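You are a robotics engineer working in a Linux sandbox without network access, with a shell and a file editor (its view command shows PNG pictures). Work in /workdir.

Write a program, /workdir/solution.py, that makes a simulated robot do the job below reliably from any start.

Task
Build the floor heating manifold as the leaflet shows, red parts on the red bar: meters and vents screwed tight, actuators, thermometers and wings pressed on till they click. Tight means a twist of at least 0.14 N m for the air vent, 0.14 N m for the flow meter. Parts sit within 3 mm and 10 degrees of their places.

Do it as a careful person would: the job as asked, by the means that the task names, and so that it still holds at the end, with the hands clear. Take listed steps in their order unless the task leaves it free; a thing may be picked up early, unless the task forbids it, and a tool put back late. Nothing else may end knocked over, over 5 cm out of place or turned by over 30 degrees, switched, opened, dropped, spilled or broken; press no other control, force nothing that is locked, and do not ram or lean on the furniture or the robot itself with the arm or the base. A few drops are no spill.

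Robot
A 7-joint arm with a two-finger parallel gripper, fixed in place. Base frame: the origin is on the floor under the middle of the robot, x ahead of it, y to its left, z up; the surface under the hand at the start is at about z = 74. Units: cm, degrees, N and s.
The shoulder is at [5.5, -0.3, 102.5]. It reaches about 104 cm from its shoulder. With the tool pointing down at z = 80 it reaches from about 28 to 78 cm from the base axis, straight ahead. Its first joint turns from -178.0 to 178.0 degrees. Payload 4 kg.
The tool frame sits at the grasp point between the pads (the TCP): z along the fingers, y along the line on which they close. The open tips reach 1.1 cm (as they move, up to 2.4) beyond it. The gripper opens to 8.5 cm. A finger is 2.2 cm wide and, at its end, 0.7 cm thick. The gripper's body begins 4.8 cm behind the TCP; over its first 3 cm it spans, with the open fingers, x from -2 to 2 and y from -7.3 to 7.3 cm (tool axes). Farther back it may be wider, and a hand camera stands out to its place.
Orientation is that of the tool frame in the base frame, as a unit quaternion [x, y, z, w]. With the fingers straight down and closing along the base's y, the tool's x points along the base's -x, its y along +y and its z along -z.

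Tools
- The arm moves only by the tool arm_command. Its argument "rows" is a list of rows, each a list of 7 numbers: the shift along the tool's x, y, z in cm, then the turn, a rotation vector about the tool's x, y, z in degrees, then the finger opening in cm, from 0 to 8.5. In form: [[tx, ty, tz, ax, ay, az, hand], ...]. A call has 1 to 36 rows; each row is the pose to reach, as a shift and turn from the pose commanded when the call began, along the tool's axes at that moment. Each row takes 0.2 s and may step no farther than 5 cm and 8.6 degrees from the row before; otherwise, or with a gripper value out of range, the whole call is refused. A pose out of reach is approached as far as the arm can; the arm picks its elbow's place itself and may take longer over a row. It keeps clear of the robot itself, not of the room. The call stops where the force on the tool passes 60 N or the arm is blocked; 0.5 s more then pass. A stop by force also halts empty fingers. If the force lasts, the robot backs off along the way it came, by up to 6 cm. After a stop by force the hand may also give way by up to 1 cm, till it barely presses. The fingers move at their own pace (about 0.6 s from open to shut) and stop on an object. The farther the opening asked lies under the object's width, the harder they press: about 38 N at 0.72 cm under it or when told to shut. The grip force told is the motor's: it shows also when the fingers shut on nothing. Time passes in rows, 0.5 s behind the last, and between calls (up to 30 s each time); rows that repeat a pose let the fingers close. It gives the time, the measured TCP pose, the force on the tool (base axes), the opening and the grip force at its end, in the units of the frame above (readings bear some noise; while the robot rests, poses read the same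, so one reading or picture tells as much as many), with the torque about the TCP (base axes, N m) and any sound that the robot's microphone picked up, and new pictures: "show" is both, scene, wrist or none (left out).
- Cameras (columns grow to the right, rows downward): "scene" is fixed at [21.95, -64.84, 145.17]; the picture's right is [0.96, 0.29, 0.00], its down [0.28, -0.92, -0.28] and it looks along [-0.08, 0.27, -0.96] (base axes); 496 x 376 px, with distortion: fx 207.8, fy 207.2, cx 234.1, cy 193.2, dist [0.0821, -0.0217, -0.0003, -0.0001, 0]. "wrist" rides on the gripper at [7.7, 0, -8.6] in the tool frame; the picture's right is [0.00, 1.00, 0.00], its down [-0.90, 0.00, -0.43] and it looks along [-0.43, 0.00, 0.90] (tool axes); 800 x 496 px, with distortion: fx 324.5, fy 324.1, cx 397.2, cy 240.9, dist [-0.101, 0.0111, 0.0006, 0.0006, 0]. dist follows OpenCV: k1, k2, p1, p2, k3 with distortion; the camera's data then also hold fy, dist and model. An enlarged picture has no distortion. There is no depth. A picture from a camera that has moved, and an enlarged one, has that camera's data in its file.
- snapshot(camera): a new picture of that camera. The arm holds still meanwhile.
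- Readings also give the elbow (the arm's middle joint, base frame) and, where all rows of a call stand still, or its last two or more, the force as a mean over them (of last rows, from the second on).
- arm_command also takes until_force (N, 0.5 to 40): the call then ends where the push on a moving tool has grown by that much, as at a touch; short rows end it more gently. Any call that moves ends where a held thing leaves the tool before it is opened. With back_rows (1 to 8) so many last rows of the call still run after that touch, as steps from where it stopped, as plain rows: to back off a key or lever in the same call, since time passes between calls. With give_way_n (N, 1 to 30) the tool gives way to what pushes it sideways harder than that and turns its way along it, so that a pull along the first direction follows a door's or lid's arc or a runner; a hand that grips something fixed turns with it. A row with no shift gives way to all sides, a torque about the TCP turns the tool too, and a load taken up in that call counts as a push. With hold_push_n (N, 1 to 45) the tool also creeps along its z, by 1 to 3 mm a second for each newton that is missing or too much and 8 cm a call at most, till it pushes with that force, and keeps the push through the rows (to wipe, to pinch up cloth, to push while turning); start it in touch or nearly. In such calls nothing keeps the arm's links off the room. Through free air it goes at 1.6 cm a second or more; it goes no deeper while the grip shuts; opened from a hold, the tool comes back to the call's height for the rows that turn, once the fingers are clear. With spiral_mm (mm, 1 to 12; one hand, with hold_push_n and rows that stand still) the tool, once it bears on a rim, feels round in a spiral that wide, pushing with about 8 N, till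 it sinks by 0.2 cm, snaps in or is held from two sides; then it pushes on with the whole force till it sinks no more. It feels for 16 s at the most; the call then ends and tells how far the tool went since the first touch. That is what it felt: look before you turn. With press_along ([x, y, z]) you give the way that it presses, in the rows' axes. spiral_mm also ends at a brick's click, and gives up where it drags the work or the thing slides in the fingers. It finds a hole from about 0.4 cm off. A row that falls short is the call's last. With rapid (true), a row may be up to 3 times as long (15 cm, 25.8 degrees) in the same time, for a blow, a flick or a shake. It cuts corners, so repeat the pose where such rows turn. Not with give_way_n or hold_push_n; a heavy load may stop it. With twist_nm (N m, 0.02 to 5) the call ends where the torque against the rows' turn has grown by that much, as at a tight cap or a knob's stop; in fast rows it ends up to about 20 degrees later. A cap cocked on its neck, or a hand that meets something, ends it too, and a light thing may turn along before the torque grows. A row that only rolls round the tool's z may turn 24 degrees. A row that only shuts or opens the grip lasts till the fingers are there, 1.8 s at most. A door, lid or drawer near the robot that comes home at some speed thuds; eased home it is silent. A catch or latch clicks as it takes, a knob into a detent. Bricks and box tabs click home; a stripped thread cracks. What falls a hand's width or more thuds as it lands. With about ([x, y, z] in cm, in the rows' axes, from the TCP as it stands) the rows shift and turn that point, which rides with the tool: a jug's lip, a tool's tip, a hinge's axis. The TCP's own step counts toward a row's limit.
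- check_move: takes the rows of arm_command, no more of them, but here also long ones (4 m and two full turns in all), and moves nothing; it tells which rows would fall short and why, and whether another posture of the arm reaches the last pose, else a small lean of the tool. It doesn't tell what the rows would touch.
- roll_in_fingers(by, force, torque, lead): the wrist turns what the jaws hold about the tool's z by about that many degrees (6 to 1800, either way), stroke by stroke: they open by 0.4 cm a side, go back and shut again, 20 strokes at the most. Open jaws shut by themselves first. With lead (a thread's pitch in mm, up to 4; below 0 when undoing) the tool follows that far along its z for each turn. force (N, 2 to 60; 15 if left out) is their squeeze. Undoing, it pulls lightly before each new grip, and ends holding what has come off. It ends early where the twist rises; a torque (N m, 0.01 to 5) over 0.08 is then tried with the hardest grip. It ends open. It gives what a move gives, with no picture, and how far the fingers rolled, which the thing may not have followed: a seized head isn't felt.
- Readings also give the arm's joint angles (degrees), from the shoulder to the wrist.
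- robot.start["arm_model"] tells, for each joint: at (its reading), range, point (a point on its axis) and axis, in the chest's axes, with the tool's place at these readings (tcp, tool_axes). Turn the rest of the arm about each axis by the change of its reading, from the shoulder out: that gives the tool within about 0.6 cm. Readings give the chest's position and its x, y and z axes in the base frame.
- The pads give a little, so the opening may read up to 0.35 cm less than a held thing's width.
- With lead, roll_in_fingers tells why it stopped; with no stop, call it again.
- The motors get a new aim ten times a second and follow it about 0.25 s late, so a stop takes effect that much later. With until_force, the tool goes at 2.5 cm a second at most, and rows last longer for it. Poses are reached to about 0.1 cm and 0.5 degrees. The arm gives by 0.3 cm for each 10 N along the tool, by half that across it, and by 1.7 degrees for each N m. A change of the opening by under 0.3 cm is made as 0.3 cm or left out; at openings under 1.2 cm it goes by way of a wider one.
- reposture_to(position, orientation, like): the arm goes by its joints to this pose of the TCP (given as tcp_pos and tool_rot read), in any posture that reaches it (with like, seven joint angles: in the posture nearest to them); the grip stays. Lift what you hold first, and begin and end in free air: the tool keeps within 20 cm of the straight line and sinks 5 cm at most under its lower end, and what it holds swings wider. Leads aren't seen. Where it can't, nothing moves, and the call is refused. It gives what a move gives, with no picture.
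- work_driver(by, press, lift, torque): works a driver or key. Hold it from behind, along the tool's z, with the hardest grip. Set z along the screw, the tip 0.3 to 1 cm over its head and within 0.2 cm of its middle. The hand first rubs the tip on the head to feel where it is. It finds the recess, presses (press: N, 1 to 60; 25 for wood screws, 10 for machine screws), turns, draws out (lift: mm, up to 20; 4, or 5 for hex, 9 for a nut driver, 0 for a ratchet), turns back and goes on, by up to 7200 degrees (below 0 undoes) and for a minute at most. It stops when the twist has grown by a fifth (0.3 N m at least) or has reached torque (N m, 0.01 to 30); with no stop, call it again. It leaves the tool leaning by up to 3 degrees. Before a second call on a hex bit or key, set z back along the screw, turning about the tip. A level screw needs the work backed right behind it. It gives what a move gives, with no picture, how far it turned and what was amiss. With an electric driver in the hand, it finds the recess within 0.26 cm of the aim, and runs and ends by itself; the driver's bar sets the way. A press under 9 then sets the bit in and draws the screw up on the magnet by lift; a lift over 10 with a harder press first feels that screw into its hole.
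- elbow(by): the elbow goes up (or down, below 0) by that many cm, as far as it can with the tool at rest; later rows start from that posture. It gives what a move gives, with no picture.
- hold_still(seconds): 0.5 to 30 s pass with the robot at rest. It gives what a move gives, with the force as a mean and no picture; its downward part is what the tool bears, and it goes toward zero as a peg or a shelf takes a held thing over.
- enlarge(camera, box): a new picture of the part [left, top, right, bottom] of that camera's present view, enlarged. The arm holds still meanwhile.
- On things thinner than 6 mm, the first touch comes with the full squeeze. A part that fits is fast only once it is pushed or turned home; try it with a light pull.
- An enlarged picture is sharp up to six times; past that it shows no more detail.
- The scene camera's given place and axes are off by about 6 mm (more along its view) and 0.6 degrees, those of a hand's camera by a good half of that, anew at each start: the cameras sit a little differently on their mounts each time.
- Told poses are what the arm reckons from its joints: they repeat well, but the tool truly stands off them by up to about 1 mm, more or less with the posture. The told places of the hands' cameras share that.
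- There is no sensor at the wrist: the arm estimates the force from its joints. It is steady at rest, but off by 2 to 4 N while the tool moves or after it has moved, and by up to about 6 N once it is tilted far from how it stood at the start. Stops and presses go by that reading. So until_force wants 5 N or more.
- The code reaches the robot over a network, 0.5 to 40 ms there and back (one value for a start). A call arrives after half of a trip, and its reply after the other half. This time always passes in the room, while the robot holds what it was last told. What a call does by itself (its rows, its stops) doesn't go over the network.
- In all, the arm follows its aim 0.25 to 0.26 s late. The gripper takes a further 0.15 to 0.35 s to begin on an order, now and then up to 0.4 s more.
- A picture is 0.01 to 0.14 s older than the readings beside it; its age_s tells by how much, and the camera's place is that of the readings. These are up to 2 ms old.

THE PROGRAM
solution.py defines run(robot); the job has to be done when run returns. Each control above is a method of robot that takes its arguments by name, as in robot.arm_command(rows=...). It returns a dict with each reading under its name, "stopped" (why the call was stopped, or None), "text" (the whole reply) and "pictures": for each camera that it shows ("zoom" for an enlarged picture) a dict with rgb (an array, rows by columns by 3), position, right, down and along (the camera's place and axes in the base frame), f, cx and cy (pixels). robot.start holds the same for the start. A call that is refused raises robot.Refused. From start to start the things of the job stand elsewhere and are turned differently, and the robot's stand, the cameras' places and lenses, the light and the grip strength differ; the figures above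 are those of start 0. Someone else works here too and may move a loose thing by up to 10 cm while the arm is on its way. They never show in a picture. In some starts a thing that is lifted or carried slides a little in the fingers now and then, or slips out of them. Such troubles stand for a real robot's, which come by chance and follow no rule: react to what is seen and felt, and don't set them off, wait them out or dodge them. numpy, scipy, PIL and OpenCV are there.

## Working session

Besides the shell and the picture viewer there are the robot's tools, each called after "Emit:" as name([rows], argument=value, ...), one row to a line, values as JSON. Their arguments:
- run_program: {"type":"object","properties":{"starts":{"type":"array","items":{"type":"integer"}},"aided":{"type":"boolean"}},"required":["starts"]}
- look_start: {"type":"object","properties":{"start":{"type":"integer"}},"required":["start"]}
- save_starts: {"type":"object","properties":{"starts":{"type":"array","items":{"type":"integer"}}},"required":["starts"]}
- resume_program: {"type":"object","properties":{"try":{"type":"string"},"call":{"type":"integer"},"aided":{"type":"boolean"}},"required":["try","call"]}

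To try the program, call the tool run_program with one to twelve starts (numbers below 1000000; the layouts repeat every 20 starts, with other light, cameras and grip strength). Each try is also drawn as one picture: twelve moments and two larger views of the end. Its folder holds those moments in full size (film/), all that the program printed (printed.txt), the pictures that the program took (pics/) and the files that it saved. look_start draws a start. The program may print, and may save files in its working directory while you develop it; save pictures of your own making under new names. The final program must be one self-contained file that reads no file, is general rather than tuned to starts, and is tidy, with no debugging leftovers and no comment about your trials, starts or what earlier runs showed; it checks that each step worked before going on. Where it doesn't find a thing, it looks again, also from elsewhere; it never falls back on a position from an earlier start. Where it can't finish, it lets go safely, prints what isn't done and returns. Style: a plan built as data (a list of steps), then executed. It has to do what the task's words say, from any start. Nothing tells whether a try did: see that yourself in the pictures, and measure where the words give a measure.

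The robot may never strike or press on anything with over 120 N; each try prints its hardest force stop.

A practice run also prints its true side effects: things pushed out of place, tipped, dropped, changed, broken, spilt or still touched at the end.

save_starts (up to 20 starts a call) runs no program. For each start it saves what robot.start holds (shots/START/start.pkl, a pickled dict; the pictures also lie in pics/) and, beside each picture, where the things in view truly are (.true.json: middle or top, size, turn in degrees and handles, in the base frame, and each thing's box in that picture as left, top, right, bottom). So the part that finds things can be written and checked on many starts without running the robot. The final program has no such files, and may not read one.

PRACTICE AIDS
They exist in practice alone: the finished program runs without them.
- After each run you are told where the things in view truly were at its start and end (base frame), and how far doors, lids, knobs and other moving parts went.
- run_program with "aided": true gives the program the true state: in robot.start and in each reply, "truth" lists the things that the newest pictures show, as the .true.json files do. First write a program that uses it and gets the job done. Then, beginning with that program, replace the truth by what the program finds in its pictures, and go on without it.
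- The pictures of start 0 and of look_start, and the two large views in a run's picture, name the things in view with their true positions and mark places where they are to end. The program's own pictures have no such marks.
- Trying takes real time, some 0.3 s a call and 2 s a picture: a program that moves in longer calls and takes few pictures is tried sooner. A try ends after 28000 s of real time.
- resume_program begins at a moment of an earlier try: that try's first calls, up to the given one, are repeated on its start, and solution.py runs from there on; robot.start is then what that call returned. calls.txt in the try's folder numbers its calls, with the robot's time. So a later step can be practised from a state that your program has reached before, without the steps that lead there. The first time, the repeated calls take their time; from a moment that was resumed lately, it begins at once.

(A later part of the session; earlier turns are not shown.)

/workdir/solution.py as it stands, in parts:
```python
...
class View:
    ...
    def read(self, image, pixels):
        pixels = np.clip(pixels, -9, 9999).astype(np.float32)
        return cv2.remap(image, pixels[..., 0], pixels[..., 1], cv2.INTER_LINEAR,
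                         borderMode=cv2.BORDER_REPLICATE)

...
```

```bash
cd /workdir; sed -n 1900,2330p solution.py
```

```text
            views += filter(None, [arm.look(top, distance, elevation, heading(top) + side, roll)])
        if calibrate(views, room.manifold, room.table, 0.15) < 0.6:
            raise Trouble("the camera cannot be calibrated")
        room.table = self.feel_table()
        room.manifold.pose[2, 3] = room.table
        calibrate(views, room.manifold, room.table, 0.01)
        room.leaflet.pose[2, 3] = room.manifold.pose[2, 3] = room.table

    def feel_table(self):
        """The table's height, from a touch on the rim of a port."""
        arm, manifold = self.arm, self.room.manifold
        rims = manifold.pose @ shift([0, -BAR, PORT_TOP + tip_reach(1.2)]) @ hand_down(np.arange(0, 360, 90))
        arm.set_fingers(1.2)
        arm.travel(raised(rims, 3))
        left = arm.lower(raised(arm.aim, -3.6), 1.2)
        arm.rise(4)
        arm.set_fingers(8.5)
        return manifold.pose[2, 3] + (left - 0.64 if 0.1 < left < 1.1 else 0)

    def survey(self, centre, half, tray=None, sought=None):
        """Finds the loose parts round a place anew.

        A tray's colour limits it to that tray's set. A part of the `sought` kind is looked for
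        even if all of that kind seem to be known.
        """
        room, centre = self.room, np.r_[centre[:2], self.room.table + 1]
        views = self.look_round(centre, 22 + 0.85 * half, 60)
        if len(views) < 2:
            return
        others = [room.manifold, room.leaflet]
        for colour, before in room.trays.items():
            if np.linalg.norm(before.centre - centre) < 12:
                body, strength = find_tray(views, colour, others, before.centre, 12, room.table)
                room.trays[colour] = body if strength > 0.35 else before
        room.loose = [part for part in room.loose if np.abs(part.centre - centre).max() > half - 2
                      or sum(view.shows(part.centre, 25) for view in views) < 2]
        wanted = Counter(step.kind for step in self.steps if step.tray == tray) or self.missing()
        if sought:
            wanted |= Counter([sought])
        known = len(room.loose)
        room.loose += find_parts(views, wanted, room.solids(), centre, half, room.table)
        for kind in () if tray else self.missing():
            room.loose += filter(None, [find_perched(views, kind, room.solids(), room.manifold)])
        for part in room.loose[known:]:
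            read_dial(part, views)

    def missing(self):
        """How many parts of each kind are neither on their seats nor known to lie about."""
        return (Counter(step.kind for step in self.steps if step.part is None)
                - Counter(part.kind for part in self.room.loose))

    def haunts(self, step):
        """Where to look for a part for this step, and how widely; likely places come first."""
        room = self.room
        other = BLUE if step.tray == RED else RED
        homes = [room.trays[step.tray].centre, room.manifold.centre, room.trays[other].centre]
        around = [home + 20 * level(heading(home) + side) for home in homes for side in (0, 90, 180, 270)]
        for places in (homes + around, homes):
            yield from [(part.centre, 12) for part in room.loose if part.kind is step.kind]
            yield from [(place, 20) for place in places if np.hypot(*place[:2]) > 25]

    def confirm(self, part):
        """Measures a part again from where the hand is; returns whether it is still there."""
        view, others = self.arm.close_up(part.centre, part.shape.radius + 2.5), self.room.solids(without=part)
        flat = min(angle_between(up, part.pose[2, :3]) for up in rest_ups(part.kind, part.pose[2, :3])) < 1
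        spread = [0.4, 0.4, 0.01, 0.05, 0.05, 6] if flat else [0.4, 0.4, 0.1, 3, 3, 6]
        for wide in (False, True):
            guess, votes = replace(part), votes_without([view], others, 0.05)
            if wide:
                settle([view], votes, guess, [1.2, 1.2, 0, 0, 0, 15], 0.2)
            share = fit([view], [guess], others, spread, (0.4, 0.2, 0.1), step=0.15)
            got, most = support([view], votes, guess.shape, guess.pose, 0.15)
            if share > 0.55 and got[0] > (0.1 if share < 0.8 else -0.25) * most[0]:
                part.pose = guess.pose
                read_dial(part, [view])
                return True
        return False

    def fit_load(self, view, pose, spread):
        """Fits the held part from this pose on; returns the matched share and its pose."""
        guess = Body(self.arm.load.shape, pose)
        axes = self.arm.tool[:3, :3]
        share = fit([view], [guess], self.room.solids(), spread, (0.25, 0.12, 0.08), axes, 0.1)
        return share, guess.pose

    def note_load(self):
        """Notes how the part shows in the fingers before it is lifted."""
        arm, held = self.arm, self.arm.held
        view = arm.close_up(held.centre, held.shape.radius + 1.5)
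        share, pose = self.fit_load(view, held.pose, [0.15, 0.15, 0.15, 1, 1, 1])
        self.load_seen = share, inverse(arm.tool) @ pose

    def check_load(self):
        """Measures the part again in the fingers; returns the share of its outline that matches."""
        arm, held, (before, seen) = self.arm, self.arm.held, self.load_seen
        view, noted = arm.close_up(held.centre, held.shape.radius + 1.5), arm.tool @ seen
        share = self.fit_load(view, noted, [0.03, 0.03, 0.03, 0.3, 0.3, 0.3])[0]
        if share < before - 0.15:
            better, pose = self.find_slid_load(view, noted)
            if better > max(share + 0.15, before - 0.3):
                share, held.pose = better, pose @ inverse(noted) @ held.pose
                self.load_seen = share, inverse(arm.tool) @ pose
        read_dial(held, [view])
        arm.load.pose = inverse(arm.tool) @ held.pose
        return share

    def find_slid_load(self, view, noted):
        """The best fit of the held part after a slide down and a turn between the pads."""
        arm, ratings = self.arm, []
        pads = arm.tool @ shift((tip_reach(arm.gap) - 0.5) * UP)
        axes, spread = [EY], [0.1, 0.03, 0.1, 0.5, 4, 0.5]
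        if not arm.load.kind.round:
            axes, spread = [EY, UP], [0.1, 0.07, 0.1, 1.5, 4, 4]
        turns = [(EY, 0), *product(axes, (8, -8, 16, -16))]
        for slide, (axis, angle) in product(np.arange(0, 2.5, 0.3), turns):
            guess = raised(pads @ turn(axis, angle) @ inverse(pads) @ noted, -slide)
            share, pose = self.fit_load(view, guess, spread)
            ratings.append((share - 0.03 * slide - 0.004 * abs(angle), pose))
        return max(ratings, key=lambda rating: rating[0])

    def measure_manifold(self, point):
        """Measures the manifold again near a point; returns whether it is still about there."""
        arm, room, ratings = self.arm, self.room, []
        view, held = arm.close_up(point, 6.5), [arm.held] if arm.load else []
        for doubt in (0, 0.8):
            guess = replace(room.manifold)
            if doubt:
                votes = votes_without([view], room.mounted + held, 0.3)
                settle([view], votes, guess, [doubt, doubt, 0, 0, 0, 2], 0.25)
            motion = guess.pose @ inverse(room.manifold.pose)
            others = [Body(part.shape, motion @ part.pose) for part in room.mounted] + held
            share = fit([view], [guess], others, [0.5, 0.5, 0.005, 0.01, 0.01, 1], (0.5, 0.2, 0.1))
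            ratings.append((share, share, guess))
        if best := best_rated(ratings, 0.55):
            room.move_manifold(best.pose)
        return best is not None

    def find_manifold_again(self):
        room = self.room
        views = self.look_round(room.manifold.centre, 42, 65)
        votes = [view.votes for view in views]
        attitudes = [turn(UP, heading(room.manifold.pose[:3, 0]) + yaw) for yaw in range(-45, 46, 5)]
        places = ground_grid(room.manifold.pose[:3, 3], 13, 0.8, room.table).reshape(-1, 3)
        manifold = best_rated([rate_upright(views, votes, guess, [], 0.6)
                               for guess in scan(views, votes, MANIFOLD, attitudes, places, 0.8, 4, 2)], 0.35)
        if manifold is None:
            raise Trouble("the manifold is not to be seen")
        room.move_manifold(manifold.pose)

    def find_on_seat(self, step):
        """The step's part as it stands on its seat, posed in the seat's frame, or None."""
        part, pose = step.part, None
        if self.measure_manifold(part.centre):
            pose = self.fit_on_seat(step, [self.arm.close_up(part.centre, part.shape.radius + 1.5)], 0.6)
        else:
            self.find_manifold_again()
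        if pose is None:
            views = self.look_round(part.centre, 24, 55)
            fit(views, [guess := replace(self.room.manifold)], self.room.mounted, LEVEL)
            self.room.move_manifold(guess.pose)
            pose = self.fit_on_seat(step, views, 0.5)
        return pose

    def fit_on_seat(self, step, views, least):
        others, ratings = self.room.solids(without=step.part), []
        for play, penalty in (([0.03, 0.03, 0.3, 0.3, 0.3, 3], 0), ([0.2, 0.2, 0.3, 4, 4, 3], 0.17)):
            for height in np.arange(0, step.entry - step.home + 0.4, 0.35):
                guess = Body(step.part.shape, raised(step.part.pose, height))
                share = fit(views, [guess], others, play, (0.25, 0.1), step=0.1)
                ratings.append((share - penalty, share, guess))
            if best_rated(ratings, 0.8):
                break
        best = best_rated(ratings, least)
        return best and inverse(step.seat(self.room.manifold)) @ best.pose


# ---------------------------------------------------------------------------------------------
# Doing the steps
# ---------------------------------------------------------------------------------------------

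class Fitter:
    """Carries out the steps."""
    ATTEMPTS, TORQUE, LEAD = 24, 0.22, 1.2

    def __init__(self, robot, steps):
        self.room = Room(TABLE)
        self.arm = Arm(robot, self.room)
        self.scout = Scout(self.arm, self.room, steps)
        self.first_gap = 0.0

    def carry_out(self, step):
        """Fetches and fixes one part, starting over where something goes wrong."""
        trouble = Trouble("the part cannot be brought upright")
        for _ in range(self.ATTEMPTS):
            try:
                if step.part is not None:
                    return self.make_fast(step)
                move = self.plan(step)
                if move is None:
                    trouble = Trouble("no such part is to be found where it can be gripped")
                    break
                self.advance(step, move)
            except Trouble as error:
                trouble = error
                self.let_go()
        raise trouble

    def plan(self, step):
        """The best next move for a part of the step's kind, looked for till there is one, or None."""
        while self.room.last_seen:
            place = self.room.last_seen.pop()
            if self.scout.missing()[step.kind]:
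                self.scout.survey(place, 18)
                self.room.last_seen = [other for other in self.room.last_seen
                                       if np.hypot(*(other - place)[:2]) > 6]
        for place, half in self.scout.haunts(step):
            moves = []
            for part in sorted(self.room.loose, key=lambda part: part.tilt):
                if part.kind is step.kind and (part.tilt < 8 or all(move.cost > 20 for move in moves)):
                    moves += filter(None, [Planner(self.arm.kinematics, self.room, part).next_move(step)])
            if moves:
                return min(moves, key=lambda move: move.cost)
            self.scout.survey(place, half, sought=step.kind)
        return None

    def advance(self, step, move):
        """Makes one move: the part is laid aside, turned upright or put on its seat."""
        try:
            if self.pick(move):
                step.moves += 1
                if move.goal[2, 3] > self.room.table + 5:
                    self.put_on(step, move)
                else:
                    self.set_down(move)
        except Trouble as trouble:
            if not isinstance(trouble, Dropped):
                self.room.failed_hands += [pose @ move.grasp.pose for pose in (move.part.pose, move.goal)]
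            raise

    def pick(self, move):
        """Grips the part and lifts it; returns False if it lies otherwise than was planned for."""
        arm, part, grasp = self.arm, move.part, move.grasp
        planned = part.pose
        arm.travel(raised(part.pose @ grasp.pose, HOVER))
        arm.set_fingers(grasp.opening)
        if not self.scout.confirm(part):
            self.room.loose.remove(part)
            self.room.last_seen.append(part.centre)
            raise Trouble("the part is not where it was")
        change = untwist(inverse(planned) @ part.pose)
        if np.linalg.norm(change[:3]) > 0.6 or np.linalg.norm(change[3:]) > 8:
            return False
        goal = part.pose @ grasp.pose
        arm.move(raised(goal, HOVER))
        self.room.loose.remove(part)
        self.room.last_seen.append(part.centre)
        if arm.lower(goal, 0.6, 7) > 0.3:
            raise Trouble("the fingers met something on the way to the part")
        arm.set_fingers(0)
        if abs(arm.gap - grasp.width) > 0.7:
            arm.set_fingers(grasp.opening)
            raise Trouble("the fingers missed the part")
        held = inverse(arm.tool) @ part.pose
        held[1, 3] = inverse(grasp.pose)[1, 3]
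        arm.load, self.first_gap = Part(part.shape, held, part.kind), arm.gap
        self.scout.note_load()
        arm.rise(2)
        return True

    def release(self):
        """Opens the fingers; returns the part as it was held."""
        part, self.arm.load = self.arm.held, None
        self.room.last_seen.append(part.centre)
        self.arm.set_fingers(max(self.arm.gap, self.first_gap) + RELEASE)
        return part

    def set_down(self, move):
        arm, room = self.arm, self.room
        goal = move.goal @ move.grasp.pose
        arm.travel(raised(goal, 4))
        self.scout.check_load()
        if angle_between(move.goal[:3, 2], UP) < 1:
            goal = move.goal @ inverse(arm.load.pose)
        arm.move(raised(goal, 3.5))
        arm.lower(raised(goal, -0.8), 1.6)
        part = self.release()
        arm.rise(HOVER)
        part = let_down(rested(part, nearest_rest(part), room.table), room.solids(), room.table)
        if part.tilt < 1 or self.scout.confirm(part):
            room.loose.append(part)

    def put_on(self, step, move):
        """Sets the held part on its seat and lets go of it; one that drops there may have gone on."""
        arm, room = self.arm, self.room
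        hold = inverse(step.seat(room.manifold)) @ move.goal
        step.hand, arm.clicked = hold @ move.grasp.pose, False
        try:
            self.seat_load(step, hold)
            self.release()
        except Dropped:
            if np.linalg.norm((arm.tool - step.seat(room.manifold))[:2, 3]) > 1.5:
                raise
            self.let_go()
        step.part = Part(step.kind.shape, step.seat(room.manifold) @ hold, step.kind)
        step.fast = arm.clicked or step.fixing in ("lay", "push")
        room.mounted.append(step.part)

    def seat_load(self, step, hold):
        """Lines the held part up over its seat, lowers it by touch and pushes it on."""
        arm, room, depth = self.arm, self.room, step.entry - step.home
        for _ in range(3):
            arm.travel(raised(step.seat(room.manifold) @ step.hand, depth + 4), sweep=step.sweep)
            matched = self.scout.check_load() > 0.45 or not step.turns
            if self.scout.measure_manifold(step.seat(room.manifold)[:3, 3] + depth * UP):
                break
            self.scout.find_manifold_again()
        home = step.seat(room.manifold) @ hold @ inverse(arm.load.pose)
        planned = step.seat(room.manifold) @ step.hand
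        if not matched or abs(arm.gap - self.first_gap) > 0.4 or not near(home, planned, 9, 6):
            raise Trouble("the part has shifted in the fingers")
        arm.move(raised(home, depth + 2))
        beyond = 0.1 + max(home[2, 3] - planned[2, 3], 0)
        left = arm.lower(raised(home, -beyond), depth + beyond + 0.5) - beyond
        if left > depth + 0.8:
            room.last_seen.append(arm.held.centre)
            raise Trouble("the part met something above its seat")
        if left > depth - step.slack:
            arm.push(8, spiral_mm=3)
        if step.fixing in ("push", "click") and not arm.clicked:
            arm.push(33)

    def make_fast(self, step):
        """Looks at the part on its seat, and screws or presses it till it is felt and seen to be home."""
        arm, room = self.arm, self.room
        for attempt in range(4):
            self.go_over(step, step.hand, step.kind.length + 2)
            pose = self.scout.find_on_seat(step)
            locked = step.fast and step.fixing in ("screw", "click")
            seen_home = pose is not None and pose[2, 3] < 0.3
            if step.fast and seen_home or locked and (pose is None or attempt > 1):
                return
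            if pose is None or not locked and not self.has_entered(step, pose):
                room.mounted.remove(step.part)
                if pose is not None:
                    room.loose.append(replace(step.part, pose=step.seat(room.manifold) @ pose))
                step.part = None
                raise Trouble("the part is not on its seat")
            step.fast = self.screw(step) if step.fixing == "screw" else self.press(step)
        raise Trouble("the part does not go home")

    @staticmethod
    def has_entered(step, pose):
        return np.linalg.norm(pose[:2, 3]) < 0.35 and angle_between(pose[:3, 2], UP) < 8

    def go_over(self, step, hand, height):
        """Brings the tool to a pose in the seat's frame, this much higher."""
        arm, seat = self.arm, step.seat(self.room.manifold)
        goal = raised(seat @ hand, height)
        miss = untwist(inverse(arm.aim) @ goal)
        if np.linalg.norm(miss[:2]) > 1.2 or np.linalg.norm(miss[3:5]) > 7:
            arm.travel(raised(seat @ step.hand, step.kind.length + 2), sweep=step.sweep)
        arm.move(goal)

    def screw(self, step):
        """Turns the part, stroke by stroke, till it is tight; returns whether it got so."""
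        arm = self.arm
        self.go_over(step, step.hand, step.kind.length + 2)
        arm.set_fingers(step.kind.grip.width + ROLL_RELEASE)
        if arm.lower(raised(step.seat(self.room.manifold) @ step.hand, 0.5), 0.3, 7) > 0.3:
            raise Trouble("the fingers met something on the way to the part")
        for stroke in range(26):
            height = max(0.5 - 0.1 * self.LEAD * stroke * step.sweep / 180, 0)
            self.go_over(step, step.hand @ turn(UP, -step.sweep), height)
            stopped = arm.call("roll_in_fingers", by=2 * step.sweep, force=20, torque=self.TORQUE,
                               lead=self.LEAD)
            if stopped:
                return "twist" in stopped
        return False

    def press(self, step):
        """Presses on the part with the fingertips; returns whether that brought it home."""
        arm, kind = self.arm, step.kind
        self.go_over(step, step.hand, kind.length + 2)
        arm.set_fingers(step.tips[0])
        hand = step.hand.copy()
        hand[2, 3] = step.tips[1] + tip_reach(step.tips[0])
        top = step.seat(self.room.manifold) @ hand
        arm.lower(top, 1.2)
        left = arm.push(40) - top[2, 3]
        arm.rise(5)
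        arm.set_fingers(kind.grip.width + RELEASE)
        return arm.clicked or left < 0.1

    def let_go(self):
        """Puts down what the hand still holds, and lifts the hand."""
        arm = self.arm
        if arm.load:
            with suppress(Trouble):
                arm.set_fingers(0)
                self.put_aside()
        with suppress(Trouble):
            if arm.load and arm.gap >= 0.3:
                arm.lower(raised(arm.aim, self.room.table - arm.aim[2, 3]), 1.0)
                self.release()
        arm.load = None
        with suppress(Trouble):
            arm.rise(HOVER)
            arm.set_fingers(max(arm.opening, 5))

    def put_aside(self):
        """Sets the held part down, as it hangs, on a free spot."""
        arm, part = self.arm, self.arm.held
        grasp = Grasp(inverse(arm.load.pose), arm.gap, arm.gap + RELEASE, 0)
        planner = Planner(arm.kinematics, self.room, part)
        if move := planner.cheapest(planner.set_downs(grasp, over_origin(part)), planner.without):
            self.set_down(move)


def run(robot):
    steps = leaflet_steps()
    fitter, done = Fitter(robot, steps), 0
    try:
        fitter.scout.get_bearings()
        for step in steps:
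            fitter.carry_out(step)
            done += 1
    except Exception as trouble:
        print(f"Stopped: {trouble}. Not done:", "; ".join(map(str, steps[done:])))
    fitter.let_go()
```

```bash
cd /workdir; awk 'length>110' solution.py | wc -l; grep -nE "open\(|pickle|json|truth|DEV|print\(|import " solution.py; python - <<'E'
import ast,re
src=open('solution.py').read()
t=ast.parse(src)
names=set()
for n in ast.walk(t):
    if isinstance(n,(ast.FunctionDef,ast.ClassDef)): names.add(n.name)
    if isinstance(n,(ast.Import,ast.ImportFrom)):
        for a in n.names: names.add(a.asname or a.name)
for n in t.body:
    if isinstance(n,ast.Assign):
        for x in ast.walk(n.targets[0]):
            if isinstance(x,ast.Name): names.add(x.id)
print([n for n in names if len(re.findall(r'\b'+re.escape(n)+r'\b',src))<2])
E
cp solution.py dev/final_a.py; md5sum solution.py
```

```text
0
8:from collections import Counter
9:from contextlib import suppress
10:from dataclasses import dataclass, field, replace
11:from functools import cached_property, lru_cache
12:from itertools import cycle, product
14:import cv2
15:import numpy as np
16:from scipy.ndimage import gaussian_filter, gaussian_filter1d, maximum_filter
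17:from scipy.optimize import least_squares
18:from scipy.spatial.transform import Rotation
2327:        print(f"Stopped: {trouble}. Not done:", "; ".join(map(str, steps[done:])))
['__str__']
a30a7cef902f243b66bdd16240beb75e  solution.py
```

Emit:
run_program(starts=[101,102,103,104,105,106,107,108,109,110,111,112], aided=false)

```text
start 101: the program ran to its end; ended at 2002 s after 827 calls; force stops 0; side effects: none; picture: runs/023_start101/film.png
truly, at the start (base frame, cm): heating manifold middle [52.8, -5.3, 78.1], turned -5.0 degrees; locking ring middle [67.2, 39.1, 74.6], turned -168.0 degrees; valve insert middle [49.4, -24.8, 76.0], turned -55.0 degrees; locking ring middle [49.6, 30.0, 75.2], turned -94.0 degrees; valve insert middle [41.9, -40.7, 76.0], turned -19.0 degrees; valve insert middle [49.0, -33.3, 76.1], turned 151.0 degrees; locking ring middle [49.1, 22.0, 75.2], turned -94.0 degrees; air vent middle [44.2, 24.3, 76.2], turned -160.0 degrees; flow meter middle [54.7, 40.5, 75.8], turned 3.0 degrees; pipe thermometer middle [56.3, 31.6, 76.0], turned 74.0 degrees; air vent middle [38.4, -33.5, 76.2], turned 81.0 degrees; pipe thermometer middle [39.6, -26.2, 76.0], turned 116.0 degrees; valve actuator middle [55.9, -44.3, 77.4], turned -93.0 degrees; valve wing middle [64.4, -40.3, 74.9], turned -76.0 degrees; valve actuator middle [56.8, -28.3, 77.4], turned -93.0 degrees; flow meter middle [64.0, 30.3, 75.6], turned 43.0 degrees
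truly, at the end (base frame, cm): heating manifold middle [52.9, -5.3, 78.1], turned -5.0 degrees; locking ring middle [59.9, -10.9, 83.9], turned 141.0 degrees; locking ring middle [50.0, -10.0, 83.9], turned -147.0 degrees; locking ring middle [55.0, -10.4, 83.9], turned -120.0 degrees; air vent middle [65.4, -11.3, 83.8], turned -65.0 degrees; flow meter middle [59.9, -10.9, 84.0], turned 92.0 degrees; pipe thermometer middle [44.5, -9.6, 82.3], turned -5.0 degrees; air vent middle [66.2, -1.4, 83.8], turned -74.0 degrees; pipe thermometer middle [45.3, 0.4, 82.3], turned -5.0 degrees; valve actuator middle [60.8, -0.9, 83.6], turned -52.0 degrees; valve wing middle [39.8, 0.9, 82.4], turned -5.0 degrees; valve actuator middle [55.8, -0.5, 83.6], turned -67.0 degrees; flow meter middle [54.9, -10.4, 84.0], turned -88.0 degrees; valve wing middle [39.0, -9.1, 82.4], turned 176.0 degrees; valve actuator middle [50.8, -0.1, 83.6], turned -59.0 degrees; flow meter middle [49.9, -10.0, 84.0], turned 9.0 degrees

start 102: the program ran to its end; ended at 2095 s after 901 calls; force stops 0; side effects: none; picture: runs/023_start102/film.png
truly, at the start (base frame, cm): heating manifold middle [38.3, -45.5, 78.1], turned 139.0 degrees; locking ring middle [57.3, -19.5, 75.2], turned -25.0 degrees; valve insert middle [-0.1, -71.8, 76.0], turned 55.0 degrees; locking ring middle [63.4, -39.8, 74.6], turned 125.0 degrees; valve insert middle [4.0, -73.1, 76.1], turned -136.0 degrees; valve insert middle [5.1, -59.2, 76.0], turned 108.0 degrees; locking ring middle [61.7, -23.1, 75.2], turned -120.0 degrees; air vent middle [69.0, -19.9, 76.2], turned -154.0 degrees; flow meter middle [58.8, -12.2, 75.7], turned 101.0 degrees; pipe thermometer middle [53.3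, -27.4, 76.0], turned 42.0 degrees; air vent middle [3.2, -66.1, 76.2], turned 32.0 degrees; pipe thermometer middle [10.9, -51.4, 76.0], turned 92.0 degrees; valve actuator middle [9.2, -78.5, 77.4], turned -136.0 degrees; valve wing middle [28.2, -73.9, 74.9], turned 178.0 degrees; valve actuator middle [20.9, -66.4, 76.6], turned 20.0 degrees; flow meter middle [70.0, -32.4, 75.2], turned 120.0 degrees
truly, at the end (base frame, cm): heating manifold middle [38.4, -45.7, 78.1], turned 139.0 degrees; locking ring middle [43.5, -43.6, 83.9], turned -84.0 degrees; air vent middle [25.3, -40.9, 83.8], turned 18.0 degrees; flow meter middle [43.5, -43.6, 84.0], turned 7.0 degrees; pipe thermometer middle [47.7, -47.2, 82.3], turned 139.0 degrees; air vent middle [31.9, -33.4, 83.8], turned -129.0 degrees; pipe thermometer middle [41.1, -54.7, 82.3], turned 139.0 degrees; valve actuator middle [36.9, -51.1, 83.6], turned -117.0 degrees; valve wing middle [45.2, -58.3, 82.4], turned -41.0 degrees; valve actuator middle [33.2, -47.8, 83.6], turned 7.0 degrees; valve wing middle [51.8, -50.8, 82.4], turned -41.0 degrees; valve actuator middle [29.4, -44.5, 83.6], turned 80.0 degrees; manifold leaflet middle [56.6, -70.4, 87.3], turned -131.0 degrees; return parts board middle [9.8, -67.6, 74.8], turned -136.0 degrees; supply parts board middle [55.5, -22.0, 74.8], turned -135.0 degrees

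start 103: the program ran to its end; ended at 2150 s after 938 calls; force stops 0; side effects: none; picture: runs/023_start103/film.png
truly, at the start (base frame, cm): heating manifold middle [57.6, 6.6, 78.1], turned -90.0 degrees; locking ring middle [50.4, 45.4, 75.2], turned 90.0 degrees; valve insert middle [58.1, -17.2, 76.0], turned 91.0 degrees; locking ring middle [70.9, 31.4, 74.6], turned -142.0 degrees; valve insert middle [55.5, -33.5, 76.1], turned -90.0 degrees; valve insert middle [52.4, -24.8, 76.0], turned 135.0 degrees; locking ring middle [55.5, 31.5, 75.2], turned -90.0 degrees; air vent middle [70.3, 48.4, 75.8], turned -16.0 degrees; flow meter middle [57.9, 36.4, 75.7], turned -37.0 degrees; pipe thermometer middle [48.0, 31.5, 76.0], turned -90.0 degrees; air vent middle [72.8, -18.5, 75.6], turned 68.0 degrees; pipe thermometer middle [51.0, -14.4, 76.0], turned -86.0 degrees; valve actuator middle [62.5, -36.0, 76.6], turned -66.0 degrees; valve wing middle [49.9, -30.8, 75.5], turned -69.0 degrees; valve actuator middle [63.0, -17.5, 77.4], turned -90.0 degrees; flow meter middle [60.5, 42.2, 75.7], turned 33.0 degrees
truly, at the end (base frame, cm): heating manifold middle [57.6, 6.5, 78.1], turned -90.0 degrees; locking ring middle [52.6, 9.1, 83.9], turned 111.0 degrees; locking ring middle [52.6, -1.0, 83.9], turned -102.0 degrees; locking ring middle [52.6, 4.0, 83.9], turned -166.0 degrees; air vent middle [62.5, -6.5, 83.8], turned 60.0 degrees; flow meter middle [52.6, 9.0, 84.0], turned 113.0 degrees; pipe thermometer middle [52.6, 14.5, 82.3], turned -91.0 degrees; air vent middle [52.5, -6.5, 83.8], turned -80.0 degrees; pipe thermometer middle [62.6, 14.5, 82.3], turned -91.0 degrees; valve actuator middle [62.5, -1.0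, 83.6], turned 53.0 degrees; valve wing middle [62.6, 20.0, 82.4], turned 90.0 degrees; valve actuator middle [62.6, 9.0, 83.6], turned -60.0 degrees; flow meter middle [52.6, 4.0, 84.0], turned 12.0 degrees; valve wing middle [52.6, 20.0, 82.4], turned 89.0 degrees; valve actuator middle [62.6, 4.0, 83.6], turned -9.0 degrees; flow meter middle [52.5, -1.0, 84.0], turned 96.0 degrees

start 104: the program ran to its end; ended at 2116 s after 914 calls; force stops 0; side effects: none; picture: runs/023_start104/film.png
truly, at the start (base frame, cm): heating manifold middle [39.2, -41.5, 78.1], turned 167.0 degrees; locking ring middle [66.4, -20.7, 75.2], turned -159.0 degrees; valve insert middle [2.3, -60.7, 76.0], turned -55.0 degrees; locking ring middle [59.8, -26.4, 75.2], turned 129.0 degrees; valve insert middle [9.3, -65.2, 76.0], turned -71.0 degrees; valve insert middle [18.8, -65.8, 76.0], turned -86.0 degrees; locking ring middle [71.5, -31.3, 74.6], turned 149.0 degrees; air vent middle [62.5, -30.2, 76.2], turned 159.0 degrees; flow meter middle [55.4, -22.9, 75.7], turned -64.0 degrees; pipe thermometer middle [51.5, -11.9, 76.0], turned -74.0 degrees; air vent middle [8.8, -59.0, 77.5], turned -135.0 degrees; pipe thermometer middle [-5.6, -63.0, 75.5], turned -144.0 degrees; valve actuator middle [9.6, -74.6, 76.6], turned 28.0 degrees; valve wing middle [31.5, -71.7, 74.9], turned 45.0 degrees; valve actuator middle [24.1, -60.3, 76.6], turned 29.0 degrees; flow meter middle [77.7, -25.6, 75.2], turned 18.0 degrees
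truly, at the end (base frame, cm): heating manifold middle [39.2, -41.6, 78.1], turned 167.0 degrees; locking ring middle [42.8, -37.3, 83.9], turned -115.0 degrees; locking ring middle [37.9, -36.2, 83.9], turned 152.0 degrees; locking ring middle [33.1, -35.1, 83.9], turned 130.0 degrees; air vent middle [25.4, -43.5, 83.8], turned 41.0 degrees; flow meter middle [37.9, -36.2, 84.0], turned 53.0 degrees; pipe thermometer middle [48.1, -38.5, 82.3], turned 167.0 degrees; air vent middle [27.7, -33.8, 83.8], turned -110.0 degrees; pipe thermometer middle [45.9, -48.3, 82.3], turned 168.0 degrees; valve actuator middle [30.8, -44.8, 83.6], turned -155.0 degrees; valve wing middle [51.2, -49.5, 82.4], turned -13.0 degrees; valve actuator middle [40.5, -47.0, 83.6], turned 72.0 degrees; flow meter middle [33.1, -35.0, 84.0], turned -105.0 degrees; valve wing middle [53.5, -39.8, 82.4], turned -13.0 degrees; valve actuator middle [35.6, -45.9, 83.6], turned 51.0 degrees; flow meter middle [42.8, -37.3, 84.0], turned -110.0 degrees

start 105: the program ran to its end; ended at 1918 s after 786 calls; force stops 0; side effects: none; picture: runs/023_start105/film.png
truly, at the start (base frame, cm): heating manifold middle [53.2, -7.3, 78.1], turned -88.0 degrees; locking ring middle [54.9, 30.9, 75.2], turned -92.0 degrees; valve insert middle [48.4, -31.9, 76.1], turned 54.0 degrees; locking ring middle [45.9, 18.8, 75.2], turned 96.0 degrees; valve insert middle [50.3, -45.3, 76.0], turned 99.0 degrees; valve insert middle [57.9, -46.9, 76.0], turned -18.0 degrees; locking ring middle [50.6, 29.6, 75.2], turned -93.0 degrees; air vent middle [42.2, 30.2, 76.2], turned -78.0 degrees; flow meter middle [64.9, 34.6, 75.6], turned -3.0 degrees; pipe thermometer middle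 [39.6, 21.6, 76.0], turned 14.0 degrees; air vent middle [39.4, -40.2, 77.4], turned -142.0 degrees; pipe thermometer middle [51.1, -51.4, 76.0], turned 64.0 degrees; valve actuator middle [44.7, -50.3, 76.6], turned 77.0 degrees; valve wing middle [67.4, -44.7, 74.9], turned 114.0 degrees; valve actuator middle [58.0, -32.5, 77.4], turned -90.0 degrees; flow meter middle [58.0, 24.5, 77.7], turned -90.0 degrees
truly, at the end (base frame, cm): heating manifold middle [52.9, -7.7, 78.1], turned -88.0 degrees; locking ring middle [48.0, -10.4, 83.9], turned 155.0 degrees; locking ring middle [47.9, -5.4, 83.9], turned 4.0 degrees; locking ring middle [48.1, -15.3, 83.9], turned -55.0 degrees; air vent middle [58.3, -20.6, 83.8], turned 64.0 degrees; flow meter middle [48.0, -10.4, 84.0], turned -155.0 degrees; pipe thermometer middle [47.7, 0.1, 82.3], turned -90.0 degrees; air vent middle [48.3, -20.9, 83.8], turned -107.0 degrees; pipe thermometer middle [57.7, 0.4, 82.3], turned -89.0 degrees; valve actuator middle [58.1, -15.1, 83.6], turned 23.0 degrees; valve wing middle [57.5, 5.9, 82.4], turned -88.0 degrees; valve actuator middle [57.8, -5.1, 83.6], turned -74.0 degrees; flow meter middle [47.8, -5.4, 84.0], turned -157.0 degrees; valve wing middle [47.5, 5.6, 82.4], turned 92.0 degrees; valve actuator middle [58.0, -10.1, 83.6], turned -147.0 degrees; flow meter middle [48.1, -15.4, 84.0], turned 84.0 degrees

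start 106: the program ran to its end; ended at 2116 s after 899 calls; force stops 0; side effects: none; picture: runs/023_start106/film.png
truly, at the start (base frame, cm): heating manifold middle [34.9, 38.5, 78.1], turned -47.0 degrees; locking ring middle [14.7, 51.9, 75.2], turned 120.0 degrees; valve insert middle [50.8, 24.0, 76.0], turned 115.0 degrees; locking ring middle [0.9, 56.6, 75.2], turned -68.0 degrees; valve insert middle [64.2, 30.8, 75.4], turned 125.0 degrees; valve insert middle [54.6, 18.5, 76.0], turned 115.0 degrees; locking ring middle [10.3, 57.7, 75.2], turned 56.0 degrees; air vent middle [7.7, 50.1, 76.2], turned 163.0 degrees; flow meter middle [10.0, 73.2, 75.7], turned -25.0 degrees; pipe thermometer middle [-4.2, 61.7, 76.0], turned -29.0 degrees; air vent middle [72.0, 23.5, 75.6], turned -83.0 degrees; pipe thermometer middle [47.5, 16.8, 76.0], turned 6.0 degrees; valve actuator middle [68.2, 13.8, 77.4], turned -45.0 degrees; valve wing middle [60.4, 4.5, 75.5], turned 157.0 degrees; valve actuator middle [56.9, 25.1, 77.4], turned -45.0 degrees; flow meter middle [23.0, 73.6, 75.2], turned 24.0 degrees
truly, at the end (base frame, cm): heating manifold middle [35.0, 38.4, 78.1], turned -47.0 degrees; locking ring middle [29.7, 36.8, 83.9], turned 69.0 degrees; air vent middle [40.2, 25.5, 83.8], turned -7.0 degrees; pipe thermometer middle [25.9, 40.8, 82.3], turned -46.0 degrees; air vent middle [47.5, 32.3, 83.8], turned -47.0 degrees; pipe thermometer middle [33.2, 47.6, 82.3], turned -47.0 degrees; valve actuator middle [36.9, 43.6, 83.6], turned 3.0 degrees; valve wing middle [29.4, 51.7, 82.4], turned 133.0 degrees; valve actuator middle [40.3, 40.0, 83.6], turned 26.0 degrees; valve wing middle [22.1, 44.8, 82.4], turned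 133.0 degrees; valve actuator middle [43.8, 36.3, 83.6], turned -82.0 degrees; flow meter middle [29.6, 36.8, 84.0], turned 114.0 degrees; supply parts board middle [11.4, 60.1, 74.8], turned -45.0 degrees; manifold leaflet middle [54.1, 63.6, 87.3], turned -38.0 degrees

start 107: the program ran to its end; ended at 1997 s after 841 calls; force stops 0; side effects: none; picture: runs/023_start107/film.png
truly, at the start (base frame, cm): heating manifold middle [37.3, -38.1, 78.1], turned 145.0 degrees; locking ring middle [62.3, -5.6, 75.2], turned 5.0 degrees; valve insert middle [27.3, -56.4, 75.6], turned -31.0 degrees; locking ring middle [73.1, -20.4, 74.6], turned -45.0 degrees; valve insert middle [26.7, -66.5, 75.4], turned 100.0 degrees; valve insert middle [6.4, -62.3, 76.0], turned 72.0 degrees; locking ring middle [49.9, -19.7, 75.2], turned -137.0 degrees; air vent middle [50.6, -8.7, 77.5], turned -137.0 degrees; flow meter middle [65.5, -27.5, 75.2], turned 139.0 degrees; pipe thermometer middle [52.3, -14.3, 76.0], turned 34.0 degrees; air vent middle [3.9, -55.4, 77.5], turned -131.0 degrees; pipe thermometer middle [9.9, -45.3, 76.0], turned -48.0 degrees; valve actuator middle [8.3, -69.9, 76.6], turned 107.0 degrees; valve wing middle [-1.4, -61.4, 75.7], turned -131.0 degrees; valve actuator middle [18.8, -59.1, 76.6], turned 34.0 degrees; flow meter middle [68.8, -15.5, 75.7], turned 173.0 degrees
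truly, at the end (base frame, cm): heating manifold middle [37.2, -38.0, 78.1], turned 145.0 degrees; locking ring middle [33.9, -29.6, 83.9], turned -109.0 degrees; locking ring middle [38.0, -32.6, 83.9], turned -87.0 degrees; locking ring middle [42.2, -35.4, 83.9], turned 170.0 degrees; air vent middle [23.7, -34.7, 83.8], turned 168.0 degrees; flow meter middle [42.2, -35.4, 84.0], turned 1.0 degrees; pipe thermometer middle [46.7, -38.5, 82.3], turned 146.0 degrees; air vent middle [29.4, -26.5, 83.8], turned -89.0 degrees; pipe thermometer middle [40.9, -46.7, 82.3], turned 145.0 degrees; valve actuator middle [36.4, -43.6, 83.6], turned 175.0 degrees; valve wing middle [45.4, -49.9, 82.4], turned -36.0 degrees; valve actuator middle [32.3, -40.7, 83.6], turned 20.0 degrees; flow meter middle [34.0, -29.6, 84.0], turned -118.0 degrees; valve wing middle [51.2, -41.7, 82.4], turned -35.0 degrees; valve actuator middle [28.2, -37.8, 83.6], turned -153.0 degrees; flow meter middle [38.1, -32.5, 84.0], turned -108.0 degrees

start 108: the program ran to its end; ended at 2176 s after 927 calls; force stops 0; side effects: none; picture: runs/023_start108/film.png
truly, at the start (base frame, cm): heating manifold middle [64.6, -2.9, 78.1], turned -94.0 degrees; locking ring middle [76.0, 30.4, 74.6], turned -29.0 degrees; valve insert middle [60.5, -27.5, 76.1], turned -90.0 degrees; locking ring middle [57.8, 36.2, 75.2], turned -109.0 degrees; valve insert middle [56.4, -40.2, 76.0], turned 93.0 degrees; valve insert middle [65.2, -38.4, 76.0], turned 56.0 degrees; locking ring middle [58.8, 23.4, 75.2], turned -90.0 degrees; air vent middle [52.9, 28.7, 76.2], turned 96.0 degrees; flow meter middle [63.7, 40.2, 75.7], turned 33.0 degrees; pipe thermometer middle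 [75.5, 24.1, 75.4], turned -110.0 degrees; air vent middle [70.9, -28.4, 76.2], turned 89.0 degrees; pipe thermometer middle [49.6, -27.4, 76.0], turned 51.0 degrees; valve actuator middle [68.0, -43.5, 77.4], turned -90.0 degrees; valve wing middle [53.0, -43.5, 75.7], turned -90.0 degrees; valve actuator middle [65.1, -28.0, 76.6], turned -1.0 degrees; flow meter middle [63.2, 30.6, 75.7], turned -30.0 degrees
truly, at the end (base frame, cm): heating manifold middle [64.7, -2.8, 78.1], turned -94.0 degrees; locking ring middle [59.2, -10.0, 83.9], turned -10.0 degrees; locking ring middle [59.5, -5.0, 83.9], turned -174.0 degrees; locking ring middle [59.9, 0.0, 83.9], turned -57.0 degrees; air vent middle [58.8, -15.5, 83.8], turned 73.0 degrees; flow meter middle [59.5, -5.0, 84.0], turned -2.0 degrees; pipe thermometer middle [60.3, 5.5, 82.4], turned -95.0 degrees; air vent middle [68.8, -16.1, 83.8], turned -34.0 degrees; pipe thermometer middle [70.2, 4.8, 82.3], turned -94.0 degrees; valve actuator middle [69.8, -0.7, 83.6], turned -36.0 degrees; valve wing middle [70.6, 10.3, 82.4], turned 86.0 degrees; valve actuator middle [69.5, -5.7, 83.6], turned 30.0 degrees; flow meter middle [59.9, 0.0, 84.0], turned 87.0 degrees; valve wing middle [60.6, 11.0, 82.4], turned -94.0 degrees; valve actuator middle [69.2, -10.7, 83.6], turned 36.0 degrees; flow meter middle [59.2, -10.0, 84.0], turned 23.0 degrees

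start 109: the program ran to its end; ended at 2204 s after 928 calls; force stops 0; side effects: none; picture: runs/023_start109/film.png
truly, at the start (base frame, cm): heating manifold middle [54.6, -13.5, 78.1], turned -91.0 degrees; locking ring middle [59.1, 14.3, 75.2], turned -170.0 degrees; valve insert middle [44.6, -56.1, 76.0], turned -179.0 degrees; locking ring middle [60.3, 26.0, 75.2], turned 62.0 degrees; valve insert middle [59.7, -42.2, 76.0], turned -173.0 degrees; valve insert middle [71.9, -39.4, 75.4], turned -102.0 degrees; locking ring middle [71.7, 12.8, 74.6], turned 123.0 degrees; air vent middle [52.7, 22.2, 76.2], turned -95.0 degrees; flow meter middle [52.9, 15.5, 75.8], turned -113.0 degrees; pipe thermometer middle [43.2, 13.7, 76.0], turned 24.0 degrees; air vent middle [55.2, -48.8, 76.2], turned 80.0 degrees; pipe thermometer middle [49.3, -34.7, 76.0], turned 53.0 degrees; valve actuator middle [64.8, -54.9, 76.6], turned 74.0 degrees; valve wing middle [45.1, -43.2, 75.5], turned 33.0 degrees; valve actuator middle [63.0, -37.5, 77.4], turned -90.0 degrees; flow meter middle [65.6, 20.8, 75.9], turned -158.0 degrees
truly, at the end (base frame, cm): heating manifold middle [54.7, -13.5, 78.1], turned -91.0 degrees; locking ring middle [49.6, -20.9, 83.9], turned 127.0 degrees; locking ring middle [49.7, -10.9, 83.9], turned -28.0 degrees; locking ring middle [49.7, -16.0, 83.9], turned 67.0 degrees; air vent middle [49.4, -26.4, 83.8], turned -177.0 degrees; flow meter middle [49.6, -15.9, 84.0], turned -50.0 degrees; pipe thermometer middle [49.8, -5.4, 82.3], turned -92.0 degrees; air vent middle [59.4, -26.6, 83.8], turned -96.0 degrees; pipe thermometer middle [59.8, -5.6, 82.3], turned -91.0 degrees; valve actuator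 middle [59.5, -21.1, 83.6], turned -26.0 degrees; valve wing middle [59.9, -0.1, 82.4], turned 89.0 degrees; valve actuator middle [59.7, -11.1, 83.6], turned -72.0 degrees; flow meter middle [49.5, -20.9, 84.0], turned -21.0 degrees; valve wing middle [49.9, 0.1, 82.4], turned 89.0 degrees; valve actuator middle [59.6, -16.1, 83.6], turned 55.0 degrees; flow meter middle [49.7, -10.9, 84.0], turned 98.0 degrees

start 110: the program ran to its end; ended at 1853 s after 768 calls; force stops 0; side effects: none; picture: runs/023_start110/film.png
truly, at the start (base frame, cm): heating manifold middle [56.2, -4.3, 78.1], turned 171.0 degrees; locking ring middle [55.3, 34.8, 75.2], turned -18.0 degrees; valve insert middle [54.0, -32.2, 76.1], turned -91.0 degrees; locking ring middle [58.7, 21.2, 75.2], turned 111.0 degrees; valve insert middle [61.0, -40.8, 76.0], turned -78.0 degrees; valve insert middle [51.0, -42.1, 76.0], turned -34.0 degrees; locking ring middle [45.2, 19.0, 75.2], turned 32.0 degrees; air vent middle [48.0, 24.5, 77.5], turned -90.0 degrees; flow meter middle [60.4, 31.8, 75.7], turned -85.0 degrees; pipe thermometer middle [71.2, 36.4, 75.4], turned -96.0 degrees; air vent middle [46.4, -40.1, 77.5], turned -91.0 degrees; pipe thermometer middle [46.7, -28.3, 76.0], turned -106.0 degrees; valve actuator middle [57.6, -51.1, 76.6], turned 171.0 degrees; valve wing middle [46.3, -48.1, 75.7], turned -91.0 degrees; valve actuator middle [61.5, -32.3, 77.4], turned -91.0 degrees; flow meter middle [50.2, 17.2, 75.7], turned 116.0 degrees
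truly, at the end (base frame, cm): heating manifold middle [56.2, -4.4, 78.1], turned 171.0 degrees; locking ring middle [54.6, 0.9, 83.9], turned -86.0 degrees; locking ring middle [59.4, 0.2, 83.9], turned 116.0 degrees; locking ring middle [49.6, 1.6, 83.9], turned 6.0 degrees; air vent middle [44.1, 2.5, 83.8], turned -115.0 degrees; flow meter middle [59.5, 0.2, 84.0], turned 125.0 degrees; pipe thermometer middle [64.9, -0.6, 82.3], turned 172.0 degrees; air vent middle [42.6, -7.4, 83.8], turned -44.0 degrees; pipe thermometer middle [63.4, -10.5, 82.3], turned 171.0 degrees; valve actuator middle [53.0, -9.0, 83.6], turned 112.0 degrees; valve wing middle [68.9, -11.4, 82.4], turned -9.0 degrees; valve actuator middle [58.0, -9.7, 83.6], turned -73.0 degrees; flow meter middle [54.5, 0.9, 84.0], turned 103.0 degrees; valve wing middle [70.3, -1.5, 82.4], turned 171.0 degrees; valve actuator middle [48.1, -8.2, 83.6], turned -101.0 degrees; flow meter middle [49.6, 1.7, 84.0], turned -67.0 degrees

start 111: the program ran to its end; ended at 1943 s after 831 calls; force stops 0; side effects: none; picture: runs/023_start111/film.png
truly, at the start (base frame, cm): heating manifold middle [54.6, 12.1, 78.1], turned -85.0 degrees; locking ring middle [66.9, 52.6, 74.6], turned 38.0 degrees; valve insert middle [51.8, -14.6, 76.1], turned 158.0 degrees; locking ring middle [50.3, 51.2, 75.2], turned -153.0 degrees; valve insert middle [65.9, -23.5, 75.4], turned 56.0 degrees; valve insert middle [46.1, -17.3, 76.0], turned 56.0 degrees; locking ring middle [50.5, 36.5, 75.2], turned -90.0 degrees; air vent middle [67.7, 45.7, 75.6], turned -22.0 degrees; flow meter middle [47.8, 54.0, 75.8], turned -67.0 degrees; pipe thermometer middle [57.1, 50.5, 76.0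], turned -95.0 degrees; air vent middle [67.1, -13.6, 75.6], turned -44.0 degrees; pipe thermometer middle [43.7, -9.9, 76.0], turned -47.0 degrees; valve actuator middle [57.4, -29.2, 77.4], turned -91.0 degrees; valve wing middle [39.9, -24.6, 75.5], turned -23.0 degrees; valve actuator middle [57.6, -13.2, 77.4], turned -91.0 degrees; flow meter middle [48.1, 42.7, 75.7], turned 101.0 degrees
truly, at the end (base frame, cm): heating manifold middle [54.7, 12.1, 78.1], turned -85.0 degrees; locking ring middle [50.4, 4.2, 83.9], turned 47.0 degrees; locking ring middle [49.9, 9.2, 83.9], turned -128.0 degrees; locking ring middle [49.5, 14.2, 83.9], turned 136.0 degrees; air vent middle [50.8, -1.3, 83.8], turned 90.0 degrees; flow meter middle [50.3, 4.2, 84.0], turned 155.0 degrees; pipe thermometer middle [49.0, 19.7, 82.3], turned -86.0 degrees; air vent middle [60.7, -0.4, 83.8], turned 112.0 degrees; pipe thermometer middle [59.0, 20.5, 82.3], turned -86.0 degrees; valve actuator middle [59.4, 15.0, 83.6], turned -48.0 degrees; valve wing middle [58.5, 26.0, 82.4], turned 95.0 degrees; valve actuator middle [59.9, 10.0, 83.6], turned -19.0 degrees; flow meter middle [49.9, 9.2, 84.0], turned -155.0 degrees; valve wing middle [48.6, 25.1, 82.4], turned -85.0 degrees; valve actuator middle [60.3, 5.0, 83.6], turned 50.0 degrees; flow meter middle [49.5, 14.2, 84.0], turned -97.0 degrees

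start 112: the program ran to its end; ended at 2106 s after 897 calls; force stops 0; side effects: none; picture: runs/023_start112/film.png
truly, at the start (base frame, cm): heating manifold middle [58.0, 0.1, 78.1], turned 171.0 degrees; locking ring middle [53.2, 40.7, 75.2], turned 12.0 degrees; valve insert middle [47.9, -30.1, 76.0], turned 36.0 degrees; locking ring middle [63.5, 24.8, 75.2], turned -164.0 degrees; valve insert middle [61.6, -38.2, 76.0], turned 82.0 degrees; valve insert middle [54.4, -39.3, 76.0], turned -144.0 degrees; locking ring middle [71.9, 27.4, 74.6], turned 6.0 degrees; air vent middle [53.7, 21.9, 76.2], turned -21.0 degrees; flow meter middle [60.4, 37.7, 75.7], turned -75.0 degrees; pipe thermometer middle [71.2, 33.0, 75.4], turned -179.0 degrees; air vent middle [44.9, -36.9, 76.2], turned -177.0 degrees; pipe thermometer middle [47.7, -23.7, 76.0], turned -29.0 degrees; valve actuator middle [63.0, -43.5, 77.4], turned -90.0 degrees; valve wing middle [69.1, -41.4, 75.1], turned -68.0 degrees; valve actuator middle [65.0, -26.1, 76.6], turned -48.0 degrees; flow meter middle [70.9, 39.5, 75.1], turned 156.0 degrees
truly, at the end (base frame, cm): heating manifold middle [58.0, 0.2, 78.1], turned 171.0 degrees; locking ring middle [56.3, 5.5, 83.9], turned -64.0 degrees; locking ring middle [61.2, 4.7, 83.9], turned 142.0 degrees; locking ring middle [51.3, 6.2, 83.9], turned 38.0 degrees; air vent middle [45.9, 7.1, 83.8], turned 141.0 degrees; flow meter middle [56.3, 5.5, 84.0], turned 121.0 degrees; pipe thermometer middle [66.7, 3.9, 82.3], turned 171.0 degrees; air vent middle [44.4, -2.8, 83.8], turned -81.0 degrees; pipe thermometer middle [65.2, -6.0, 82.3], turned 172.0 degrees; valve actuator middle [59.7, -5.1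, 83.6], turned -71.0 degrees; valve wing middle [70.6, -6.8, 82.4], turned -9.0 degrees; valve actuator middle [54.8, -4.4, 83.6], turned -110.0 degrees; flow meter middle [51.4, 6.3, 84.0], turned -178.0 degrees; valve wing middle [72.1, 3.1, 82.4], turned -9.0 degrees; valve actuator middle [49.8, -3.6, 83.6], turned 93.0 degrees; flow meter middle [61.2, 4.7, 84.0], turned 109.0 degrees
```

```bash
cd /workdir; for d in runs/023_start*; do echo "$d: printed=[$(cat $d/printed.txt | head -c 300)]"; done; ls runs/023_start102; head -30 runs/023_start102/calls.txt | cut -c1-260; cat dev/ver.py
```

```text
runs/023_start101: printed=[]
runs/023_start102: printed=[]
runs/023_start103: printed=[]
runs/023_start104: printed=[]
runs/023_start105: printed=[]
runs/023_start106: printed=[]
runs/023_start107: printed=[]
runs/023_start108: printed=[]
runs/023_start109: printed=[]
runs/023_start110: printed=[]
runs/023_start111: printed=[]
runs/023_start112: printed=[]
calls.txt
film
film.png
pics
printed.txt
solution.py
1 7.5 s reposture_to
2 7.5 s enlarge
3 9.8 s reposture_to
4 9.8 s enlarge
5 12.1 s reposture_to
6 12.1 s enlarge
7 14.6 s reposture_to
8 14.6 s enlarge
9 16.8 s reposture_to
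10 16.8 s enlarge
11 22.7 s reposture_to
12 25.6 s reposture_to
13 25.6 s enlarge
14 33.0 s reposture_to
15 33.1 s enlarge
16 39.9 s reposture_to
17 39.9 s enlarge
18 47.8 s reposture_to
19 47.8 s enlarge
20 51.6 s reposture_to
21 51.6 s enlarge
22 55.5 s arm_command
23 58.2 s reposture_to
24 61.3 s arm_command
25 62.2 s arm_command
26 63.9 s arm_command
27 71.0 s reposture_to
28 71.0 s enlarge
29 76.7 s reposture_to
30 76.7 s enlarge
import sys,glob,re
from collections import Counter
H=Counter()
for run in sorted(glob.glob('runs/%s_start*'%sys.argv[1])):
    T=open(run+'/log.txt').read().split(' STEP ')[1:]; out=[]
    for s in T:
        name=s.split('\n')[0]
        if 'meter at' in name and 'thermo' not in name or 'vent' in name:
            r=[l for l in s.split('\n') if '. roll' in l]; m=re.search(r'Tz (\S+)',r[-1]) if r else None
            out.append('T' if r and 'twist' in r[-1] else '?screw'); H[re.sub(r'[\d.]+','#',r[-1].split(']')[-1])[:110]]+=1
        elif re.search('actuator|thermo|wing',name): out.append('C' if re.search(r'heard.*(snap|click)',s) else '?'+name[:12])
    print(run[9:],''.join(out))
    for l in open(run+'/log.txt'):
        for m in re.findall(r'heard[^\[]*?(?= stopped|$)|the \w+ leant.*',l.strip()): H[m[:70]]+=1
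for k,v in H.most_common(): print(v,k)
```

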